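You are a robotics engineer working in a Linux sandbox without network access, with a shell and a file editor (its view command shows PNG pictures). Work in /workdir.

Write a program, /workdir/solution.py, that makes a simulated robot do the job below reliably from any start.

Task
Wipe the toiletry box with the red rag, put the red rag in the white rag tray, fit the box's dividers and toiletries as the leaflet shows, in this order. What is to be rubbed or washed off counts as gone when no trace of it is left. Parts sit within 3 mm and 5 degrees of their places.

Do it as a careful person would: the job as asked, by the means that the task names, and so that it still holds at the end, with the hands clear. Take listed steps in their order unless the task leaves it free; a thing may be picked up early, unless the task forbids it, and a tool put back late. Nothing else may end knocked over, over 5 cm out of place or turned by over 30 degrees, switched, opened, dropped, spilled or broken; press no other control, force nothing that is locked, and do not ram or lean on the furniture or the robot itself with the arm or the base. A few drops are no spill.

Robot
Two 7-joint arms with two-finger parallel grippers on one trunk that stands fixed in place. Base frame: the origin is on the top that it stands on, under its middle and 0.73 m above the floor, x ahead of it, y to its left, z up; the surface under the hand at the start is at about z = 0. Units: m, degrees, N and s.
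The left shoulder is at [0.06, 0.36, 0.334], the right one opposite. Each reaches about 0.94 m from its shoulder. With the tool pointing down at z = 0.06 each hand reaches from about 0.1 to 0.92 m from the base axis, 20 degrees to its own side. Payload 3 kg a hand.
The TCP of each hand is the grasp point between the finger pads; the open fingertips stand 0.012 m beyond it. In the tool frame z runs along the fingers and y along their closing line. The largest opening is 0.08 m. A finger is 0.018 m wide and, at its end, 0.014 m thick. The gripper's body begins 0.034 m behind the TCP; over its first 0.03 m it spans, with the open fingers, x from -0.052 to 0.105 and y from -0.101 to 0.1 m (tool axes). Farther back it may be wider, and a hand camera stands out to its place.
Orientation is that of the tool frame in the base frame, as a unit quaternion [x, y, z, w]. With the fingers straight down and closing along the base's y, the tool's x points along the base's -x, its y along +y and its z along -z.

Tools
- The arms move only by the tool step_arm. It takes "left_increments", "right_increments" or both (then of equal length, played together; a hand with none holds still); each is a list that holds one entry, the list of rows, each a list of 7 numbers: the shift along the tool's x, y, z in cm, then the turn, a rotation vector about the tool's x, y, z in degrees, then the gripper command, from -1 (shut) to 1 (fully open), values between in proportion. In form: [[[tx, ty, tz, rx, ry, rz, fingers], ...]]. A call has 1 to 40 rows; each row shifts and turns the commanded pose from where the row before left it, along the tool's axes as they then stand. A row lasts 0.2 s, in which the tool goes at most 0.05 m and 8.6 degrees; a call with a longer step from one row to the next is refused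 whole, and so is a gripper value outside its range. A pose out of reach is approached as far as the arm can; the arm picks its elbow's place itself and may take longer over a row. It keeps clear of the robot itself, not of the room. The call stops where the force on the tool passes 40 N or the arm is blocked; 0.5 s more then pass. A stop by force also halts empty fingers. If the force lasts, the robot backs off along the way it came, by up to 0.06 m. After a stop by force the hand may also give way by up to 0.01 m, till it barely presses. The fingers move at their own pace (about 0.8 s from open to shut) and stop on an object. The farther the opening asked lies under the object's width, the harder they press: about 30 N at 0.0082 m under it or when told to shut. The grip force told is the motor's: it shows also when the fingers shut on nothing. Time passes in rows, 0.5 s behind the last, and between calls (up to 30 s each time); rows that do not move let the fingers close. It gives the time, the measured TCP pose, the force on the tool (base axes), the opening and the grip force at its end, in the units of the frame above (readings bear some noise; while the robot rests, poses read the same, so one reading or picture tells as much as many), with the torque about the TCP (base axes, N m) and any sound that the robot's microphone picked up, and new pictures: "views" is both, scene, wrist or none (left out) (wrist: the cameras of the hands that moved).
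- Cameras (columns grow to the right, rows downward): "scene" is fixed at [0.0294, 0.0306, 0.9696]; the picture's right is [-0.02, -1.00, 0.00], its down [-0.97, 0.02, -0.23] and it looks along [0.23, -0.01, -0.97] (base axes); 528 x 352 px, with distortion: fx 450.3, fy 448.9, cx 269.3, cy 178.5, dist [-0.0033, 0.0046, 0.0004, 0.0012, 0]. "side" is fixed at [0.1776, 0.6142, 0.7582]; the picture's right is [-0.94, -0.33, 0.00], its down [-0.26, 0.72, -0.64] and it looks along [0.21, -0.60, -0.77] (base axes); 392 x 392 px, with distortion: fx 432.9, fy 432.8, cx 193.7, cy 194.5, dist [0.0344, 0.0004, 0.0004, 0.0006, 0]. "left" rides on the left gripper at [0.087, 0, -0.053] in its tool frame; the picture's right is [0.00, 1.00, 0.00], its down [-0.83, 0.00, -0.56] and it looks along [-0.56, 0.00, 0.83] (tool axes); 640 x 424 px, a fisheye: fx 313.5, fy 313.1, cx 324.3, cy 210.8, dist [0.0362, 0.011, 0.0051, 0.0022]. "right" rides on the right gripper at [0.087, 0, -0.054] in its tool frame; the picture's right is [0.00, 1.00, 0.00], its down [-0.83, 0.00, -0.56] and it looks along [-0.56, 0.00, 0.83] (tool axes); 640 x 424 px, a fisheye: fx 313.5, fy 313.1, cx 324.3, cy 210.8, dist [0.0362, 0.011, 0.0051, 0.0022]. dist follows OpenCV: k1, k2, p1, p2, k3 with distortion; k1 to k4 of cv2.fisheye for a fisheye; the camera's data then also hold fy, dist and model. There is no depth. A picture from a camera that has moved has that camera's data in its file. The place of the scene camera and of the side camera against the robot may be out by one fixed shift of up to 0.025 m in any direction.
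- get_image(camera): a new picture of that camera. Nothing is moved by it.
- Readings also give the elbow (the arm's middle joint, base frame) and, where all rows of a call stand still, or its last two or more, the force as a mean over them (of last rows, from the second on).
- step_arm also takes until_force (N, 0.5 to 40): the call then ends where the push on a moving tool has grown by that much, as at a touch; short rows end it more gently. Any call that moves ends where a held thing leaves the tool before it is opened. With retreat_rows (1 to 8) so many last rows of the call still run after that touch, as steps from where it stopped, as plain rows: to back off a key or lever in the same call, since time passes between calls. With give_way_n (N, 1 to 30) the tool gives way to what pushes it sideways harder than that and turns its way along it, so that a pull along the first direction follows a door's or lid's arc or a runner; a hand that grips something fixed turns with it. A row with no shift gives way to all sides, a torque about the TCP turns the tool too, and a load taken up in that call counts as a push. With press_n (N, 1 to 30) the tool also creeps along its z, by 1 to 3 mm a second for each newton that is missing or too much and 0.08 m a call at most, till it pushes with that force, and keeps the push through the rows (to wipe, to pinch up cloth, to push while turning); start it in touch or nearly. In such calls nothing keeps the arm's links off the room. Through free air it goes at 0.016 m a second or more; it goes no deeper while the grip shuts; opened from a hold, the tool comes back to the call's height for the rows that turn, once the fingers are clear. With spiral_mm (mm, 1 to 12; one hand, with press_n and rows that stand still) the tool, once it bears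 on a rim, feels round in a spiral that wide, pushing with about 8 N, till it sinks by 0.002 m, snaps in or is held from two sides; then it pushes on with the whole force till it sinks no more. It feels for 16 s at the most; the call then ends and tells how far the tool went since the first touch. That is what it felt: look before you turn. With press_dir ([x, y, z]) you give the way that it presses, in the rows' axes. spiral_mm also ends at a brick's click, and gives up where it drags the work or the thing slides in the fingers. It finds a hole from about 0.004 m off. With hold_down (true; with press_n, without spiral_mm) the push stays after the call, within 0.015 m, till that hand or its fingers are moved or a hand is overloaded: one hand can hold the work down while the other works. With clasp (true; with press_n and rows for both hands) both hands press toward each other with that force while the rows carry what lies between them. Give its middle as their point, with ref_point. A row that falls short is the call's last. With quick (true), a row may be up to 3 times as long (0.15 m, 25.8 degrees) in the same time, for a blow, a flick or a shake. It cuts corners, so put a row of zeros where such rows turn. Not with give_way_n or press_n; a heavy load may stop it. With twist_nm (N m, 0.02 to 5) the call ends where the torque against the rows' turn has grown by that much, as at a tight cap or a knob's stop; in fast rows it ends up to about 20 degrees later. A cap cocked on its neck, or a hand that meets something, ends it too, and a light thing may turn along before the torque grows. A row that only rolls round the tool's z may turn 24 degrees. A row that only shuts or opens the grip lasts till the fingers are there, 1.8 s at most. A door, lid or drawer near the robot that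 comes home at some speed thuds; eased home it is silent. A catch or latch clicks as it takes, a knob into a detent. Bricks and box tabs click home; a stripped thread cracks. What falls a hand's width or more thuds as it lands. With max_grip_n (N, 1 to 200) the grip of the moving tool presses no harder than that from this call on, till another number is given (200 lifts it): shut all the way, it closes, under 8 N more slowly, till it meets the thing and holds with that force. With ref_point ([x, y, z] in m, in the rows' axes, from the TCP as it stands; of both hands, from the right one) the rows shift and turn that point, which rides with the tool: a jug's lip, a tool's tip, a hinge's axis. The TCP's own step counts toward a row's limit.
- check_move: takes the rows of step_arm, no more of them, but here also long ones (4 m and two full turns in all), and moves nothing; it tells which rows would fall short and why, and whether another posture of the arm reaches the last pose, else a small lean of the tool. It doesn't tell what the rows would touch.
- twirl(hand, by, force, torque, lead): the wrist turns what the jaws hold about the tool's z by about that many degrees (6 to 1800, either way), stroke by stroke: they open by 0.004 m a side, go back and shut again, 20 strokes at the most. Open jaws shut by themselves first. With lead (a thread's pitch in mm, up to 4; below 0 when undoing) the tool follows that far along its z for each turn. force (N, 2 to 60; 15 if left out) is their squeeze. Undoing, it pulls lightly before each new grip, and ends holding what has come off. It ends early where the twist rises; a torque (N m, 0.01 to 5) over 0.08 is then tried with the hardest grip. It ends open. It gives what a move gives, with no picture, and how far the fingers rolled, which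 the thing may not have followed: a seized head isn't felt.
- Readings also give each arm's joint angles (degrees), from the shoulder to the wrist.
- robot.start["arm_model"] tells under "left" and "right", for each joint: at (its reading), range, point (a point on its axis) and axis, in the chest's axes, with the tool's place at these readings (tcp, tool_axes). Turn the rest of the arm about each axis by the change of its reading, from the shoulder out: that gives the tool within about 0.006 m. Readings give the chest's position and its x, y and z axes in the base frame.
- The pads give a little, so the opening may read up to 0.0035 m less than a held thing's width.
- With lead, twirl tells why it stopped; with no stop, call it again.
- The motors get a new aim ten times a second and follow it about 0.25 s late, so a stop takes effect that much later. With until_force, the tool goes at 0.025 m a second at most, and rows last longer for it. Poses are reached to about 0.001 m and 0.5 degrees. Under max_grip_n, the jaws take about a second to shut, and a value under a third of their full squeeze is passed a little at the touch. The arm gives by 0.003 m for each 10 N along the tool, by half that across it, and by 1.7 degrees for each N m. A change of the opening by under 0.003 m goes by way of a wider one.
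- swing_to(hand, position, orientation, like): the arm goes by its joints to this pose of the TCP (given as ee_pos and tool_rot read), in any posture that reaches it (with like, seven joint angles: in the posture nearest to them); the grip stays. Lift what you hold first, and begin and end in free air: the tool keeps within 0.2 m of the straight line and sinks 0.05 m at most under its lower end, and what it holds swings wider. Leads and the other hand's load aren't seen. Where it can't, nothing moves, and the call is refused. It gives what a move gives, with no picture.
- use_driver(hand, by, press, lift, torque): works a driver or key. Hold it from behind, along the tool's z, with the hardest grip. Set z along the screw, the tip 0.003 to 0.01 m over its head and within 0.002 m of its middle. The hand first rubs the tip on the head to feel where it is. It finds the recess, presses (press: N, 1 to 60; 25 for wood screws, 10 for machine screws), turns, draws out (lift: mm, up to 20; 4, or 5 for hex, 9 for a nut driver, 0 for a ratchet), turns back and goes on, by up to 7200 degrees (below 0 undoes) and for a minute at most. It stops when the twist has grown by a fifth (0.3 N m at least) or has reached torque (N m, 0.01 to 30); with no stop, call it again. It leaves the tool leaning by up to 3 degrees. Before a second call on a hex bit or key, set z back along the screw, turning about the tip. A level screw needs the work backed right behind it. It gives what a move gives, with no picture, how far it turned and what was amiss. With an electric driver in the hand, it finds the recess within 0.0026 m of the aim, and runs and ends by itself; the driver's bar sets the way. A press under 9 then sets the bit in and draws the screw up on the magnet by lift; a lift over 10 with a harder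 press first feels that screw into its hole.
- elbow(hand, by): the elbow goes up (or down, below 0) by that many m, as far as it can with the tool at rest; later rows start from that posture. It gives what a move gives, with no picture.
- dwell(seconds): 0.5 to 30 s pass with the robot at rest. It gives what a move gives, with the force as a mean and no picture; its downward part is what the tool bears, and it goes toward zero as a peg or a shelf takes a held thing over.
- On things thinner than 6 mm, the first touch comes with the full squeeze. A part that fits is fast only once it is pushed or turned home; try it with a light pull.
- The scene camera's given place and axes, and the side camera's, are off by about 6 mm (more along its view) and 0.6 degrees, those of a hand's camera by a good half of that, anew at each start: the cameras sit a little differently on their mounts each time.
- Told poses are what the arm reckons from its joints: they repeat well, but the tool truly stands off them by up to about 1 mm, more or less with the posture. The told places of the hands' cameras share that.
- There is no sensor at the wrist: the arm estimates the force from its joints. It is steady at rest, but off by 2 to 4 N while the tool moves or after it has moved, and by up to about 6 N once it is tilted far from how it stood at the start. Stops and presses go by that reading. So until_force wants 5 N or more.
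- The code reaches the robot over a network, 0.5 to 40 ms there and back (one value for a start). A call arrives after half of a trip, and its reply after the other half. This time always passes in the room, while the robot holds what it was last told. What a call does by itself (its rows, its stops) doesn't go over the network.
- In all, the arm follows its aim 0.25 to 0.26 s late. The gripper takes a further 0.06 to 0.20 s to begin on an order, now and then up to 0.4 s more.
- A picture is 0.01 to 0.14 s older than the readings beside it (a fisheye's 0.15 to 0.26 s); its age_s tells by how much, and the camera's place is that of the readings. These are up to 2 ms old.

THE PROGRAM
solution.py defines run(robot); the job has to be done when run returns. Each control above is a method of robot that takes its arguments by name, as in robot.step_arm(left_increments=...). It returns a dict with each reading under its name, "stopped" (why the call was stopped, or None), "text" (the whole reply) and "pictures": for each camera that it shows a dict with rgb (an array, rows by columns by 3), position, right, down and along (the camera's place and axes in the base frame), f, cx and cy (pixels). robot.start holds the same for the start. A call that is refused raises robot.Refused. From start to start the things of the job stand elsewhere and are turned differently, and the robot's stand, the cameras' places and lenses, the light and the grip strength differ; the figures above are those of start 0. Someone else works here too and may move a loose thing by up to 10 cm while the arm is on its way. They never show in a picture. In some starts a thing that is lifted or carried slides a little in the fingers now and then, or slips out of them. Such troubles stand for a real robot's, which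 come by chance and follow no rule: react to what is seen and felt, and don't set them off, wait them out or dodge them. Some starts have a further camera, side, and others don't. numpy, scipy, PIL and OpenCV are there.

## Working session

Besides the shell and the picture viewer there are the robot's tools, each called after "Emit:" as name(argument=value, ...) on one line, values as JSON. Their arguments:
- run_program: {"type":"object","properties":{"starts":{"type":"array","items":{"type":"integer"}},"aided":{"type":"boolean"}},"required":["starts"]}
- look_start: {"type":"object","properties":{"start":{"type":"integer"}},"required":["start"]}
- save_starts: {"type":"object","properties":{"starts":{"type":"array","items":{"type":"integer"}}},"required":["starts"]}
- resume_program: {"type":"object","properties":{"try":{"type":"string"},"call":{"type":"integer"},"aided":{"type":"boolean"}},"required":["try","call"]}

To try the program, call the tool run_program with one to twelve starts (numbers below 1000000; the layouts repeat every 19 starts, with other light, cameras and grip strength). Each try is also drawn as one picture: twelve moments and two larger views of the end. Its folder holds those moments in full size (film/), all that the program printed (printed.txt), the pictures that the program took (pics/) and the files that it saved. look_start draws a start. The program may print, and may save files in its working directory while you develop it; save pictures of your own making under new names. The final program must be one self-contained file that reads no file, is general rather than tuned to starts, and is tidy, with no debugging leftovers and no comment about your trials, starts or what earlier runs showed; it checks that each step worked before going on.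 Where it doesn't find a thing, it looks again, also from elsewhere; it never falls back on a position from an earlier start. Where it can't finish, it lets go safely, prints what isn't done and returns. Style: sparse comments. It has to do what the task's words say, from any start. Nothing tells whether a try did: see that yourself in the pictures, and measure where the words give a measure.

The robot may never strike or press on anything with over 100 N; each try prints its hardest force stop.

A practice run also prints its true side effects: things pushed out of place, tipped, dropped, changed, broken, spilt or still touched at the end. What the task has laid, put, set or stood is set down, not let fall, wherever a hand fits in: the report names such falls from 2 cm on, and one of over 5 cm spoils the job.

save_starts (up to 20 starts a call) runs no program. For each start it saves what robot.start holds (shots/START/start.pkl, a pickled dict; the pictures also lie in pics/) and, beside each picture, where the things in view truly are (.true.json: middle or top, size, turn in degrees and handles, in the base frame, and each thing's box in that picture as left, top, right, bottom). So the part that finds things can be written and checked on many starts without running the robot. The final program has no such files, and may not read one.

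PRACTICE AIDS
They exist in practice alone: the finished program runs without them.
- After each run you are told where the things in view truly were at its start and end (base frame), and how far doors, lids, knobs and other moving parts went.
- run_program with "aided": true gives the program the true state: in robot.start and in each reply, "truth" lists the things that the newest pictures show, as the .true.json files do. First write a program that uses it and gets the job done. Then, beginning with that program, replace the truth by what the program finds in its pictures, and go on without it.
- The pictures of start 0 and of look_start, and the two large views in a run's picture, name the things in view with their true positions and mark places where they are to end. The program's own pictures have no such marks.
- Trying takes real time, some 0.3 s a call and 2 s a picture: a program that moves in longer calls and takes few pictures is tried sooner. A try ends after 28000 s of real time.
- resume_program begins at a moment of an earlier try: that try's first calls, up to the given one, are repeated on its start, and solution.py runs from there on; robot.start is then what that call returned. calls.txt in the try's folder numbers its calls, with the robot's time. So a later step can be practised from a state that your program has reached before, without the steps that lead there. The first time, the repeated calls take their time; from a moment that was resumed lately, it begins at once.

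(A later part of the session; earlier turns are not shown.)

```bash
cd /workdir; ls; wc -l src/*.py
```

```text
data.py
dbg.py
dust.py
e1.py
e2.py
e3.py
e4.py
ex1_body.py
ex2_body.py
ex3_body.py
ex4_body.py
ex5_body.py
ex6_body.py
ex7_body.py
exp_a.py
exp_b.py
exp_c.py
exp_collect.py
exp_dbg.py
exp_div.py
exp_e.py
exp_post.py
explib.py
falls.py
fitgeo.py
floor.py
held.py
mont.py
off.py
off2.py
off3.py
pics
prep.py
rep.py
replay.py
runs
shots
showlog.py
solution.py
src
src_020
src_021
src_022
src_023
start0
sub.py
t1.py
t10.py
t11.py
t12.py
t13.py
t14.py
t15.py
t16.py
t17.py
t18.py
t19.py
t2.py
t20.py
t21.py
t22.py
t23.py
t24.py
t25.py
t26.py
t3.py
t4.py
t5.py
t6.py
t7.py
t8.py
t9.py
t_sol.py
test_vis.py
tune.py
v
vis0.py
vis1.py
    85 src/a_head.py
   138 src/b_arm.py
    82 src/c_space.py
   129 src/d_shot.py
   417 src/e_things.py
   275 src/f_find.py
   193 src/g_scene.py
   168 src/h_hands.py
   109 src/i_watch.py
   147 src/j_wipe.py
   223 src/k_move.py
   181 src/l_fit.py
   170 src/m_rescue.py
    65 src/n_run.py
  2382 total
```

```bash
cd /workdir; cat src/m_rescue.py; cat t26.py
```

```text
def can_rest(part, pose, up):
    """Whether a part that is held like this can be put on the table with that side of it up."""
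    return axes(pose)[:, 2] @ up < -0.6 and (carried(pose, HAND_BODY) @ up).min() > (part.surface @ up).min() + 0.005


def held_side(pose):
    return unit(axes(pose)[:, 2] * [-1, -1, 0])


def can_lay_out(part, pose):
    return not isinstance(part, Divider) and can_rest(part, pose, held_side(pose))


def regrips(part, pose):
    """How often a part that is held like this must be gripped anew before it can be stood on the table."""
    return 0 if can_rest(part, pose, Z) else 1 if axes(pose)[2, 2] < 0.5 else 2


def partners(part, pose, width):
    """The grips by which the other hand can take over with gain, the best first."""
    for grip in sorted([*part.grips, *part.odd_grips], key=lambda g: 100 * regrips(part, g.pose) - g.merit):
        if regrips(part, grip.pose) >= regrips(part, pose):
            break
        for other in part.turned(grip.pose[None])[0]:
            wide, other_wide = width + 0.02, grip.width + 0.02
            if (abs(axes(pose)[:, 2] @ axes(other)[:, 2] + 0.1) < 0.55
                    and hand_gap(pose, wide, other, other_wide) > 0.018
                    and hand_gap(other, other_wide, pose, wide) > 0.018):
                yield grip._replace(pose=other)


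@lru_cache(maxsize=None)
def leads_upright(part, width, *pose):
    return not regrips(part, np.array(pose)) or any(partners(part, np.array(pose), width))


class Rescue:
    """Stands up fallen parts. Where one hold will not do, the part changes hands or is laid out anew."""

    def __init__(self, watch, mover):
        self.watch, self.mover, self.scene = watch, mover, watch.scene

    def plan(self, part, skip):
        grips, choices = part.fallen_grips(), []
        merits = np.array([g.merit - 14 * regrips(part, g.pose) for g in grips])
        for arm in self.watch.arms:
            poses, ratings = self.mover.rate(arm, part, grips, part.place, Mover.SPARE, skip, 0.001)
            ratings += merits[:, None] - 12 * abs(axes(poses)[..., 2, 1]) * part.is_round
            choices += [(row.max(), Hold(arm, grip, turns[row.argmax()]))
                        for grip, turns, row in zip(grips, poses, ratings) if row.max() > -500]
        holds = [hold for _, hold in sorted(choices, key=lambda choice: -choice[0])]
        return (next((hold for hold in holds if leads_upright(part, hold.grip.width, *hold.grip.pose)), None)
                or next((hold for hold in holds if can_lay_out(part, hold.grip.pose)), None))

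    def meetings(self, giver, grip):
        """Poses of the giver from which the other hand can take that grip, each hand leaning to its own side."""
        part, taker = giver.load, self.watch.other(giver)
        both = np.array([giver.pose, moved(grip.pose, OWN_FRAME, part.place)])
        backs = -axes(both)[:, :, 2]
        up, side = unit(backs[0] + backs[1]), unit(backs[0] - backs[1]) * giver.sign
        before = both[:, :3].mean(0), np.stack([np.cross(side, up), side, up], 1)
        pairs = np.array([moved(both, before, (np.array(point), turn(yaw) @ about(Y, lean)))
                          for point in product((0.32, 0.39, 0.46), (-0.04, 0.04, 0.12), (0.26, 0.31))
                          for yaw in (0, -25, 25) for lean in (0, -20, 20)])
        ratings = 0
        for arm, poses, width in ((giver, pairs[:, 0], giver.width), (taker, pairs[:, 1], grip.width)):
            ratings += np.minimum(*(self.watch.rating(arm, arm.unwound(p), width, [part], 0, 0.03)
                                    for p in (poses, backed(poses, 0.1))))
        return [pairs[k, 0] for k in np.argsort(-ratings)[:12:4] if ratings[k] > 0]

    def take_over(self, giver, grip):
        watch, part, taker = self.watch, giver.load, self.watch.other(giver)
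        pose = taker.unwound(moved(grip.pose, OWN_FRAME, part.place))
        taker.opening, watch.active = grip.width + 0.02, taker
        if not watch.reaches(taker, backed(pose, 0.1)):
            watch.active = giver
            return False
        if taker.can_follow([pose]) and not watch.run(taker, backed(pose, 0.03), pose, until_force=12):
            taker.settle(pose, 0.001)
            taker.set_fingers(0)
            if holds_well(taker, grip):
                giver.load, taker.load = None, part
        empty = giver if taker.load else taker
        empty.set_fingers(max(empty.width + 0.02 * (empty.opening < 0.001), empty.opening))
        watch.active = empty
        watch.run(empty, backed(empty.pose, 0.1), step=0.012)
        watch.park(empty)
        watch.active = watch.other(empty)
        return empty is giver

    def hand_over(self, giver):
        for grip in islice(partners(giver.load, own_pose(giver), giver.width), 0, 12, 2):
            for pose in self.meetings(giver, grip):
                if self.watch.reaches(giver, pose) and self.take_over(giver, grip):
                    return True
        return False

    def lay_out(self, arm):
        """Lays a toiletry on its side where a hand that leans toward its top can take it."""
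        part, up = arm.load, held_side(own_pose(arm))
        leaning = pose_at(Z * part.holds[0][1], heading(-up), -48)
        self.mover.lay_down(arm, np.array([Z, np.cross(up, Z), up]), leaning)

    def ways_out(self, part):
        """Shifts along and across a lying part that end where a hand can take it, the shortest first."""
        start, points = part.position, part.world(part.surface)
        along = unit(part.rotation[:, 0 if isinstance(part, Divider) else 2] * [1, 1, 0])
        least = min(self.scene.gap(points, [part], table=False).min(), 0.005) - 0.003
        for length, angle in product((0.04, 0.08, 0.13, 0.19), (90, -90, 0, 180)):
            way = turn(angle) @ along
            swept = points + np.arange(0, length + 0.02, 0.01)[:, None, None] * way
            if self.scene.gap(swept, [part], table=False).min() > least:
                part.position = start + length * way
                hold, part.position = self.plan(part, ()), start
                if hold:
                    yield way, length, bool(angle % 180)

    def pushers(self, part, way, length, across):
        """Arms, openings and poses for that push. Across the part, the spread fingers keep it straight."""
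        middle, choices = part.world(part.middle), []
        behind = middle + way * (((part.world(part.surface) - middle) @ way).min() - 0.02)
        poses = np.array([pose_at(behind, heading(way) + twist, pitch)
                          for twist in range(0, 360, 180 if across else 90) for pitch in (0, 15, -15, 30, -30)])
        poses[:, 2] = [max(part.top / 2 - 0.006, 0.0012) + tip_depth(pose) for pose in poses]
        for arm in self.watch.arms:
            opening, starts = 0.024 * across, arm.unwound(poses)
            ratings = np.min([self.watch.rating(arm, shifted(starts, way * by), opening, [part] * bool(by), least=0.001)
                              for by in np.linspace(0, length + 0.01, 6)], 0) - 0.1 * abs(poses[:, 4])
            choices += [(rating, arm, opening, pose) for rating, pose in zip(ratings, starts) if rating > -500]
        return [choice[1:] for choice in sorted(choices, key=lambda choice: -choice[0])[:4]]

    def push_out(self, part):
        watch = self.watch
        for way, length, across in self.ways_out(part):
            for arm, opening, pose in self.pushers(part, way, length, across):
                arm.opening = opening
                if watch.reaches(arm, pose, 0.08):
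                    if watch.lower(arm, pose, 8) < 0.003:
                        watch.run(arm, shifted(arm.pose, way * (length + 0.01)), step=0.005, until_force=10)
                    arm.refused.append(pose)
                    watch.back_off()
                    part.put(part.world(part.middle) + way * length)
                    return watch.search(part)
        raise Trouble(f'the {part.name} lies where no hand gets at it')

    def stand_up(self, part):
        for _ in range(6):
            if part.upright and not self.watch.holder():
                return
            try:
                arm = self.watch.holder() or self.mover.pick(part, partial(self.plan, part))
            except Cramped:
                self.push_out(part)
                continue
            if not regrips(part, own_pose(arm)):
                return self.mover.put_away(arm)
            if self.hand_over(arm):
                continue
            if not can_lay_out(part, own_pose(arm)):
                raise Trouble(f'the other hand cannot take over the {part.name}')
            self.lay_out(arm)
        raise Trouble(f'the {part.name} is not upright')

    def tidy(self):
        self.watch.find_dropped()
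        for part in sorted(self.scene.parts, key=lambda p: not any(arm.load is p for arm in self.watch.arms)):
            if part.position is not None and not part.upright:
                self.stand_up(part)
from t12 import *
import io,contextlib,copy as C
W=pickle.load(open('v/scenes.pkl','rb')); rnd=np.random.default_rng(int(sys.argv[1])); tot=[]
for s,sc in list(W.items())[int(sys.argv[1])::2]:
    w=Watch(FR(s)); w.scene=sc; f=Fitting(w,None); out=[]; m=Mover(w); R=Rescue(w,m)
    sc.rag.cells=sc.rag.cells-sc.rag.position+sc.tray.position
    for p in sc.parts:
        a=p.position.copy(); b=f.target(p)[0]; div=isinstance(p,Divider)
        for k in range(1):
            for _ in range(200):
                c=a+(b-a)*rnd.uniform(0,1)+np.r_[rnd.normal(size=2)*.05,0]; c[2]=p.width/2
                p.rotation=turn(rnd.uniform(0,360))@about(X if div else Y,90); p.position=c-p.rotation@p.middle
                if sc.gap(p.world(p.surface),[p],False).min()>0.002 and not sc.in_box(c): break
            else: continue
            t=time.time(); how='ok'
            if not R.plan(p,()):
                B=m.blockers(lambda skip:R.plan(p,skip),p); how='X'
                for way,length,across in R.ways_out(p):
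                    if R.pushers(p,way,length,across): how='push%s%.0f'%('+' if across else '|',length*100); break
                    how='Xn'
                how+='B'*bool(B)
            out.append('%s(%.0f,%.0f):%s'%(p.name[:3],c[0]*1e3,c[1]*1e3,how)+(' %.0fs'%(time.time()-t))*(time.time()-t>15)); tot.append(how not in ('X','Xn'))
        p.put(*f.target(p)); sc.fitted[p]=None
    print(s,' '.join(out),flush=True)
print(np.mean(tot))
```

```bash
cd /workdir; cat src/a_head.py src/b_arm.py src/c_space.py src/d_shot.py
```

```text
"""Wipe the toiletry box, put the rag in its tray, then fit the dividers and the toiletries.

Lengths are in metres and angles in degrees. A hand pose is (x, y, z, yaw, pitch, roll):
at zero angles the fingers point down and the hand camera is on the robot's side.
"""
from collections import namedtuple
from contextlib import suppress
from copy import copy
from functools import cached_property, lru_cache, partial
from itertools import combinations, islice, product

import cv2
import numpy as np
from scipy import ndimage
from scipy.spatial import ConvexHull
from scipy.spatial.transform import Rotation

X, Y, Z = np.eye(3)
CAMERA = np.array([0.0866, 0.0, -0.0535])
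CAMERA_PITCH = 34.0
OWN_FRAME = np.zeros(3), np.eye(3)


class Failure(Exception):
    pass


def wrap(angle, period=360.0):
    return (angle + period / 2) % period - period / 2


def unit(v):
    return v / np.maximum(np.linalg.norm(v, axis=-1, keepdims=True), 1e-12)


def about(axis, angle):
    a, cross = np.radians(angle)[..., None, None], np.cross(np.eye(3), axis)
    return np.eye(3) + np.sin(a) * cross + (1 - np.cos(a)) * (cross @ cross)


def turn(yaw):
    return about(Z, yaw)


def heading(v):
    return np.degrees(np.arctan2(v[..., 1], v[..., 0]))


def axes(pose):
    return turn(pose[..., 3]) @ about(Y, pose[..., 4]) @ about(X, pose[..., 5]) * [-1, 1, -1]


def pose_at(point, yaw, pitch=0.0, roll=0.0):
    return np.array([*point, yaw, pitch, roll], float)


def pose_from(point, rotation):
    yaw = heading(-rotation[..., 0])
    rest = turn(-yaw) @ rotation
    angles = np.stack([yaw, heading(rest[..., ::2, 0] * [-1, 1]), heading(rest[..., 1, 1:])], -1)
    return np.concatenate([point, angles], -1)


def shifted(pose, by):
    return np.concatenate([pose[..., :3] + by, pose[..., 3:]], -1)


def backed(pose, by):
    return shifted(pose, -by * axes(pose)[..., 2])


def moved(poses, before, after):
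    """The poses that keep to a thing as it goes from one position and rotation to another."""
    change = after[1] @ before[1].T
    return pose_from(after[0] + (poses[..., :3] - before[0]) @ change.T, change @ axes(poses))


def between(way, step, angle):
    """Poses along the waypoints, the first one left out."""
    poses = []
    for a, b in zip(way, way[1:]):
        n = max(1, np.linalg.norm(b[:3] - a[:3]) / step, np.linalg.norm(b[3:] - a[3:]) / angle)
        poses += list(np.linspace(a, b, int(np.ceil(n)) + 1)[1:])
    return np.array(poses)


class Arm:
    def __init__(self, robot, side):
        self.robot, self.side, self.state = robot, side, robot.start
        self.model = {k: np.array(v, float) for k, v in robot.start['arm_model'][side].items()}
        self.chest = np.array(robot.start['chest position'])
        self.shoulder = self.model['point'][0] + self.chest
        self.sign = 1 if side == 'left' else -1
        self.opening, self.load, self.refused = 0.08, None, []
        self.mount = np.zeros(6)
        self.table_colour = np.array([90.0, 100, 92])
        self.angles = np.zeros(3)
        self.resync()

    def read(self, name):
        return np.array(self.state[f'{self.side}_{name}'], float)

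    @property
    def position(self):
        return self.read('ee_pos')

    @property
    def rotation(self):
        return Rotation.from_quat(self.read('tool_rot')).as_matrix()

    @property
    def width(self):
        return float(self.read('gripper_width'))

    @property
    def pose(self):
        return np.concatenate([self.position, self.angles])

    @property
    def downward(self):
        return (-Z @ self.rotation).tolist()

    def resync(self):
        self.angles = self.angles + wrap(pose_from(self.position, self.rotation)[3:] - self.angles)

    def azimuth(self, points):
        return heading(np.asarray(points)[..., :2] - self.shoulder[:2])

    def unwound(self, poses):
        """The same poses with the yaw counted within the wrist's range."""
        poses = np.array(poses, float)
        middle = self.azimuth(poses) - 45 * self.sign
        poses[..., 3] = middle + wrap(poses[..., 3] - middle)
        return poses

    def joints(self, poses):
        """Joint angles with the elbow up, and their least distance from a limit."""
        poses, m = np.atleast_2d(poses), self.model
        goal, want = poses[:, :3] - self.chest, axes(poses)
        azimuth = self.azimuth(poses[:, :3] - 0.2 * want[:, :, 2])
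        q = np.tile([0.0, 0, 0, 135, 0, 55, 0], (len(poses), 1))
        q[:, 0], q[:, 6] = -self.sign * azimuth, self.sign * (poses[:, 3] - azimuth)
        free = [0, 1, 3, 4, 5, 6]
        for _ in range(18):
            rot, shift, lines = np.tile(np.eye(3), (len(q), 1, 1)), np.zeros((len(q), 3)), []
            for axis, point, angle in zip(unit(m['axis']), m['point'], (q - m['at']).T):
                lines.append((rot @ axis, rot @ point + shift))
                rot = rot @ Rotation.from_rotvec(np.radians(angle)[:, None] * axis).as_matrix()
                shift = lines[-1][1] - rot @ point
            tcp = rot @ m['tcp'] + shift
            twist = Rotation.from_matrix(want @ (rot @ m['tool_axes'].T).transpose(0, 2, 1)).as_rotvec()
            error = np.hstack([goal - tcp, 0.3 * twist])
            jac = np.stack([np.hstack([np.cross(a, tcp - p), 0.3 * a]) for a, p in lines], -1)[:, :, free]
            normal = jac.transpose(0, 2, 1) @ jac + 2e-4 * np.eye(6)
            change = np.degrees(np.linalg.solve(normal, jac.transpose(0, 2, 1) @ error[..., None])[..., 0])
            q[:, free] += change / np.maximum(1, abs(change).max(1, keepdims=True) / 25)
        low, high = m['range'].T + [[10, 0, 0, 35, 50, 36, 10], [-10, 0, 0, 0, -50, 0, -10]]
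        forearm = np.linspace(lines[3][1], lines[5][1], 8)
        from_post = np.linalg.norm(forearm[..., :2] + [0.018, 0], axis=-1).min(0)
        links = np.concatenate([forearm, np.linspace(lines[6][1], tcp, 3)[:2]])
        from_other = np.linalg.norm(links[..., :2] - self.shoulder[:2] * [1, -1], axis=-1).min(0)
        margin = np.minimum.reduce([np.minimum(q - low, high - q).min(1), (from_post - 0.105) * 300,
                                    np.interp(from_other, [0, 0.135, 0.17, 0.25], [-30, 0, 1, 20])])
        return q, np.where(np.linalg.norm(error, axis=1) < 0.003, margin, -90)

    def was_refused(self, poses):
        return (abs(poses[:, None] - np.reshape(self.refused, (-1, 6))) < [0.02, 0.02, 0.1, 20, 7, 7]).all(2).any(1)

    def rows(self, poses):
        p, rot, rows = self.position, self.rotation, []
        for pose, new in zip(poses, axes(poses)):
            twist = Rotation.from_matrix(rot.T @ new).as_rotvec(degrees=True)
            rows.append([*(100 * rot.T @ (pose[:3] - p)), *twist, self.opening / 0.04 - 1])
            p, rot = pose[:3], new
        return np.array(rows).tolist()

    def can_follow(self, way):
        poses = between([self.pose, *way], 0.12, 30.0)
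        try:
            reply = self.robot.check_move(**{f'{self.side}_increments': [self.rows(poses)]})
        except self.robot.Refused:
            return False
        return f'{self.side} hand would fall short' not in reply['text']

    def play(self, rows, **options):
        for i in range(0, len(rows), 40):
            self.state = self.robot.step_arm(**{f'{self.side}_increments': [rows[i:i + 40]]}, **options)
            if self.state['stopped']:
                break
        return self.state['stopped']

    def rest(self, count, **options):
        return self.play([[0, 0, 0, 0, 0, 0, self.opening / 0.04 - 1]] * count, **options)

    def move(self, *way, step=0.04, rest=0, **options):
        """Goes through the poses and returns why it stopped early, if it did."""
        poses = between([self.pose, *way], step, 7.0)
        stopped = self.play(self.rows(np.vstack([poses] + [poses[-1:]] * rest)), **options)
        self.angles = poses[-1, 3:].copy()
        if np.degrees(Rotation.from_matrix(self.rotation.T @ axes(poses[-1])).magnitude()) > 1.4:
            self.resync()
            self.angles = self.unwound(self.pose)[3:] if stopped else self.angles
        return stopped

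    def settle(self, pose, within=0.0006):
        for _ in range(3):
            twist = np.degrees(Rotation.from_matrix(self.rotation.T @ axes(pose)).magnitude())
            if np.linalg.norm(self.position - pose[:3]) < within and twist < 500 * within:
                break
            self.move(pose, step=0.01)

    def set_fingers(self, opening):
        self.opening = float(np.clip(opening, 0, 0.08))
        self.rest(2)

    def lift_elbow(self):
        try:
            self.state = self.robot.swing_to(hand=self.side, position=self.position.tolist(),
                                             orientation=self.read('tool_rot').tolist(),
                                             like=self.joints(self.pose)[0][0].tolist())
        except self.robot.Refused:
            pass


def shell(low, high, pitch):
    """Points on the faces of a block."""
    lines = [np.linspace(a, b, int(np.ceil((b - a) / pitch)) + 1) for a, b in zip(low, high)]
    grid = np.stack(np.meshgrid(*lines), -1).reshape(-1, len(low))
    return grid[(np.isclose(grid, low) | np.isclose(grid, high)).any(1)]


def tube(radius, low, high, pitch):
    around = np.linspace(0, 2 * np.pi, int(2 * np.pi * radius / pitch) + 1, endpoint=False)
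    a, z = np.meshgrid(around, np.linspace(low, high, int((high - low) / pitch) + 2))
    return np.stack([radius * np.cos(a), radius * np.sin(a), z], -1).reshape(-1, 3)


HAND_PARTS = [
    shell([-0.022, -0.104, -0.06], [0.022, 0.104, -0.035], 0.015),
    shell([-0.031, -0.104, -0.11], [0.031, 0.104, -0.06], 0.025),
    shell([-0.053, -0.019, -0.083], [-0.029, 0.019, -0.046], 0.015),
    shell([0.075, -0.018, -0.09], [0.113, 0.018, -0.049], 0.015),
    shell([0.03, -0.015, -0.097], [0.075, 0.015, -0.066], 0.016),
    shell([-0.03, -0.095, -0.155], [0.03, 0.095, -0.13], 0.04),
    tube(0.05, -0.16, -0.11, 0.03),
    tube(0.065, -0.3, -0.19, 0.045),
]
HAND_BODY = np.vstack(HAND_PARTS)


def finger_points(opening):
    w = opening / 2
    finger = np.vstack([shell([-0.009, w, -0.008], [0.009, w + 0.014, 0.012], 0.007),
                        shell([-0.01, w + 0.004, -0.022], [0.01, w + 0.021, -0.009], 0.01),
                        shell([-0.011, w + 0.004, -0.035], [0.011, w + 0.026, -0.023], 0.012)])
    return np.vstack([finger, finger * [1, -1, 1]])


def tip_depth(pose):
    return -(finger_points(0) @ axes(pose)[2]).min()


def carried(poses, points):
    poses = np.atleast_2d(poses)
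    return poses[:, None, :3] + points @ axes(poses).transpose(0, 2, 1)


def solid_gap(points, parts):
    """How far at least each point is from the blocks that bound the parts."""
    return np.min([np.maximum(part.min(0) - points, points - part.max(0)).max(-1) for part in parts], 0)


def hand_gap(pose, opening, other_pose, other_opening):
    """How near a hand comes to the other one, as that draws back along its fingers."""
    way = np.array([backed(other_pose, by) for by in (0, 0.02, 0.045, 0.08)])
    points = carried(way, np.vstack([HAND_BODY, finger_points(other_opening)]))
    return solid_gap((points - pose[:3]) @ axes(pose), [*HAND_PARTS, *np.split(finger_points(opening), 2)]).min()


def prism(centre, yaw, half_x, half_y, top, radius=0.0):
    return centre[0], centre[1], yaw, half_x, half_y, top, radius


def distance(points, prisms, most=0.04):
    """Signed distance from each point to the nearest of some upright prisms, up to a limit."""
    flat = points.reshape(-1, 3)
    best = np.full(len(flat), float(most))
    for x, y, yaw, half_x, half_y, top, radius in prisms:
        bound = abs(turn(yaw)[:2, :2]) @ [half_x, half_y] + radius + most
        near = np.flatnonzero((flat[:, 2] < top + most) & (abs(flat[:, 0] - x) < bound[0])
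                              & (abs(flat[:, 1] - y) < bound[1]))
        local = abs((flat[near, :2] - [x, y]) @ turn(yaw)[:2, :2])
        a, b, up = local[:, 0] - half_x, local[:, 1] - half_y, flat[near, 2] - top
        side = np.hypot(np.maximum(a, 0), np.maximum(b, 0)) + np.minimum(np.maximum(a, b), 0) - radius
        gap = np.hypot(np.maximum(side, 0), np.maximum(up, 0)) + np.minimum(np.maximum(side, up), 0)
        best[near] = np.minimum(best[near], gap)
    return best.reshape(points.shape[:-1])


# The wall behind the table, the trunk and the feet of the arms.
FIXTURES = [prism([1.178, 0], 0, 0.5, 2, 2), prism([0, 0], 0, 0, 0, 0.035, 0.053),
            prism([-0.01, 0], 0, 0.075, 0.031, 0.098), prism([-0.018, 0], 0, 0, 0, 2, 0.018),
            *(prism([0.02, y], 0, 0.04, 0, top, radius) for y in (-0.36, 0.36)
              for top, radius in ((0.1, 0.076), (0.42, 0.066))),
            *(prism([0, y], 0, 0.09, 0.097, 0.03) for y in (-0.36, 0.36))]

def ramp(value, low, high):
    return np.clip((value - low) / (high - low), 0, 1)


# Mixes of red, green and blue in which a thing stands out bright; 'any' is for edges of either sense.
CHANNELS = {'grey': [0.45, 0.4, 0.15], 'any': [0.4, 0.35, 0.25], 'white': [0.2, 0, 0.8], 'orange': [1, 0, -1],
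            'green': [-1, 2, -1], 'pink': [0.8, -2, 1.2]}

# From 0 to 1, given log(red / green), log(blue / green) and the brightness against the table's.
LIKENESS = {
    'table': lambda r, b, v: (abs(r + b + 0.19) < 0.09) & (abs(r - b + 0.02) < 0.13) & (v > 0.25),
    'plywood': lambda r, b, v: ramp(v, 0.75, 1.4) * ramp(r - b, 0.12, 0.22) * ramp(r - b, 0.6, 0.45),
    'shaded plywood': lambda r, b, v: ramp(v, 0.5, 0.9) * ramp(r - b, 0.12, 0.22) * ramp(r - b, 0.6, 0.45),
    'white': lambda r, b, v: ramp(v, 0.7, 1.2) * ramp(np.hypot(r, b), 0.12, 0.07),
    'orange': lambda r, b, v: ramp(r - b, 0.38, 0.6) * ramp(b, -0.1, -0.2) * ramp(v, 0.3, 0.5),
    'green': lambda r, b, v: ramp(r + b, -0.3, -0.5) * ramp(r, -0.1, -0.2),
    'pink': lambda r, b, v: ramp(b, 0.03, 0.08) * ramp(r, 0.03, 0.08) * ramp(r - b, 0.3, 0.2),
    'red': lambda r, b, v: ramp(r, 0.07, 0.12) * ramp(abs(b + 0.035) - 0.1 * r, 0.065, 0.035) * ramp(v, 0.25, 0.4),
}


class Shot:
    """A hand camera's picture, white-balanced on the table."""

    def __init__(self, picture, arm):
        self.arm, self.pose, self.channels = arm, arm.pose, {}
        self.lens = picture['dist']
        self.focal = np.array([picture['f'], picture['fy']])
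        self.centre = np.array([picture['cx'], picture['cy']])
        # Reckoned from the TCP, so that what is seen agrees with where the fingers go.
        self.told_origin = arm.position + arm.rotation @ CAMERA
        frame = np.array([picture['right'], picture['down'], picture['along']]).T
        self.told_frame = Rotation.from_matrix(frame).as_matrix()
        self.place()
        self.tcp, self.tool = arm.position, arm.rotation
        self.size = np.array(picture['rgb'].shape[1::-1])
        self.open = self.unblocked(arm.width)
        self.balance(picture['rgb'].astype(np.float32))

    def place(self, nudge=np.zeros(6)):
        mount = self.arm.mount
        self.origin = self.told_origin + self.told_frame @ mount[:3] + nudge[:3]
        self.frame = (Rotation.from_rotvec(nudge[3:]).as_matrix() @ self.told_frame
                      @ Rotation.from_rotvec(mount[3:]).as_matrix())

    def bend(self, angle):
        k, a2 = self.lens, angle * angle
        return 1 + a2 * (k[0] + a2 * (k[1] + a2 * (k[2] + a2 * k[3])))

    def project(self, points):
        local = (points - self.origin) @ self.frame
        radius = np.hypot(local[..., 0], local[..., 1]) + 1e-12
        angle = np.arctan2(radius, local[..., 2])
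        return local[..., :2] * (angle * self.bend(angle) / radius)[..., None] * self.focal + self.centre

    def rays(self, pixels):
        flat = (pixels - self.centre) / self.focal
        angle = radius = np.linalg.norm(flat, axis=-1, keepdims=True) + 1e-12
        for _ in range(8):
            angle = radius / self.bend(angle)
        return np.concatenate([flat / radius * np.sin(angle), np.cos(angle)], -1) @ self.frame.T

    def on_level(self, pixels, height):
        rays = self.rays(pixels)
        return self.origin + rays * ((height - self.origin[2]) / np.minimum(rays[..., 2], -1e-3))[..., None]

    def pick(self, image, pixels, mode=cv2.INTER_LINEAR):
        flat = np.clip(pixels.reshape(-1, 2), -99, 2000).astype(np.float32)
        padded = np.vstack([flat, np.zeros((-len(flat) % 1024, 2), np.float32)]).reshape(-1, 1024, 2)
        values = cv2.remap(np.asarray(image, np.float32), padded, None, mode)
        return values.reshape(-1, *image.shape[2:])[:len(flat)].reshape(*pixels.shape[:-1], *image.shape[2:])

    def sample(self, image, points):
        return self.pick(image, self.project(points))

    def sees(self, points):
        return self.sample(self.open, points) > 0.99

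    def outline(self, points, grow=0):
        mask = np.zeros(self.size[::-1], np.uint8)
        hull = cv2.convexHull(np.int32(np.clip(self.project(points), -3000, 3000)))
        cv2.fillConvexPoly(mask, hull, 1)
        if grow:
            cv2.polylines(mask, [hull], True, 1, 2 * grow)
        return mask > 0

    def without(self, things):
        """The same picture with these things blanked out."""
        shot = copy(self)
        for thing in things:
            for block in thing.blocks:
                shot.open = shot.open & ~self.outline(thing.world(list(product(*zip(*block)))), 3)
        return shot

    def unblocked(self, width):
        free = np.zeros(self.size[::-1], bool)
        free[3:-3, 3:-3] = True
        fingers = finger_points(width)
        for side in (fingers[fingers[:, 1] > 0], fingers[fingers[:, 1] < 0]):
            for part in (side[side[:, 2] > -0.015], side[side[:, 2] < -0.007]):
                free &= ~self.outline(self.tcp + part @ self.tool.T, 7)
        columns, rows = np.meshgrid(np.arange(self.size[0]), np.arange(self.size[1]))
        u, v = (columns - self.centre[0]) / self.focal[0], (rows - self.centre[1]) / self.focal[1]
        return free & (v < 0.6 - 0.17 * u * u) & (np.hypot(u, v) < 1.14)

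    def balance(self, rgb):
        smooth = cv2.GaussianBlur(rgb, (0, 0), 1.2) + 4
        pixels = np.stack(np.meshgrid(np.arange(0, self.size[0], 4), np.arange(0, self.size[1], 4)), -1).reshape(-1, 2)
        ground = self.on_level(pixels, 0)
        colours = smooth[pixels[:, 1], pixels[:, 0]]
        tint = np.log(colours[:, ::2] / colours[:, 1:2])
        table = (self.open[pixels[:, 1], pixels[:, 0]] & (abs(ground[:, 0] - 0.25) < 0.3) & (abs(ground[:, 1]) < 0.6)
                 & (tint.sum(1) < -0.11) & (tint.min(1) > -0.3) & (tint.max(1) < 0.05) & (colours[:, 1] > 35))
        if table.sum() > 200:
            self.arm.table_colour = np.median(colours[table], 0)
        gain = np.float32([90, 100, 92] / self.arm.table_colour)
        self.rgb, smooth = rgb * gain, smooth * gain
        self.light = smooth[..., 1] / 100
        self.red, self.blue = np.log(smooth[..., 0] / smooth[..., 1]), np.log(smooth[..., 2] / smooth[..., 1])

    def channel(self, name):
        if name not in self.channels:
            self.channels[name] = cv2.GaussianBlur(self.rgb @ np.float32(CHANNELS[name]), (0, 0), 0.6)
        return self.channels[name]

    def likeness(self, name):
        return np.float32(LIKENESS[name](self.red, self.blue, self.light))
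```

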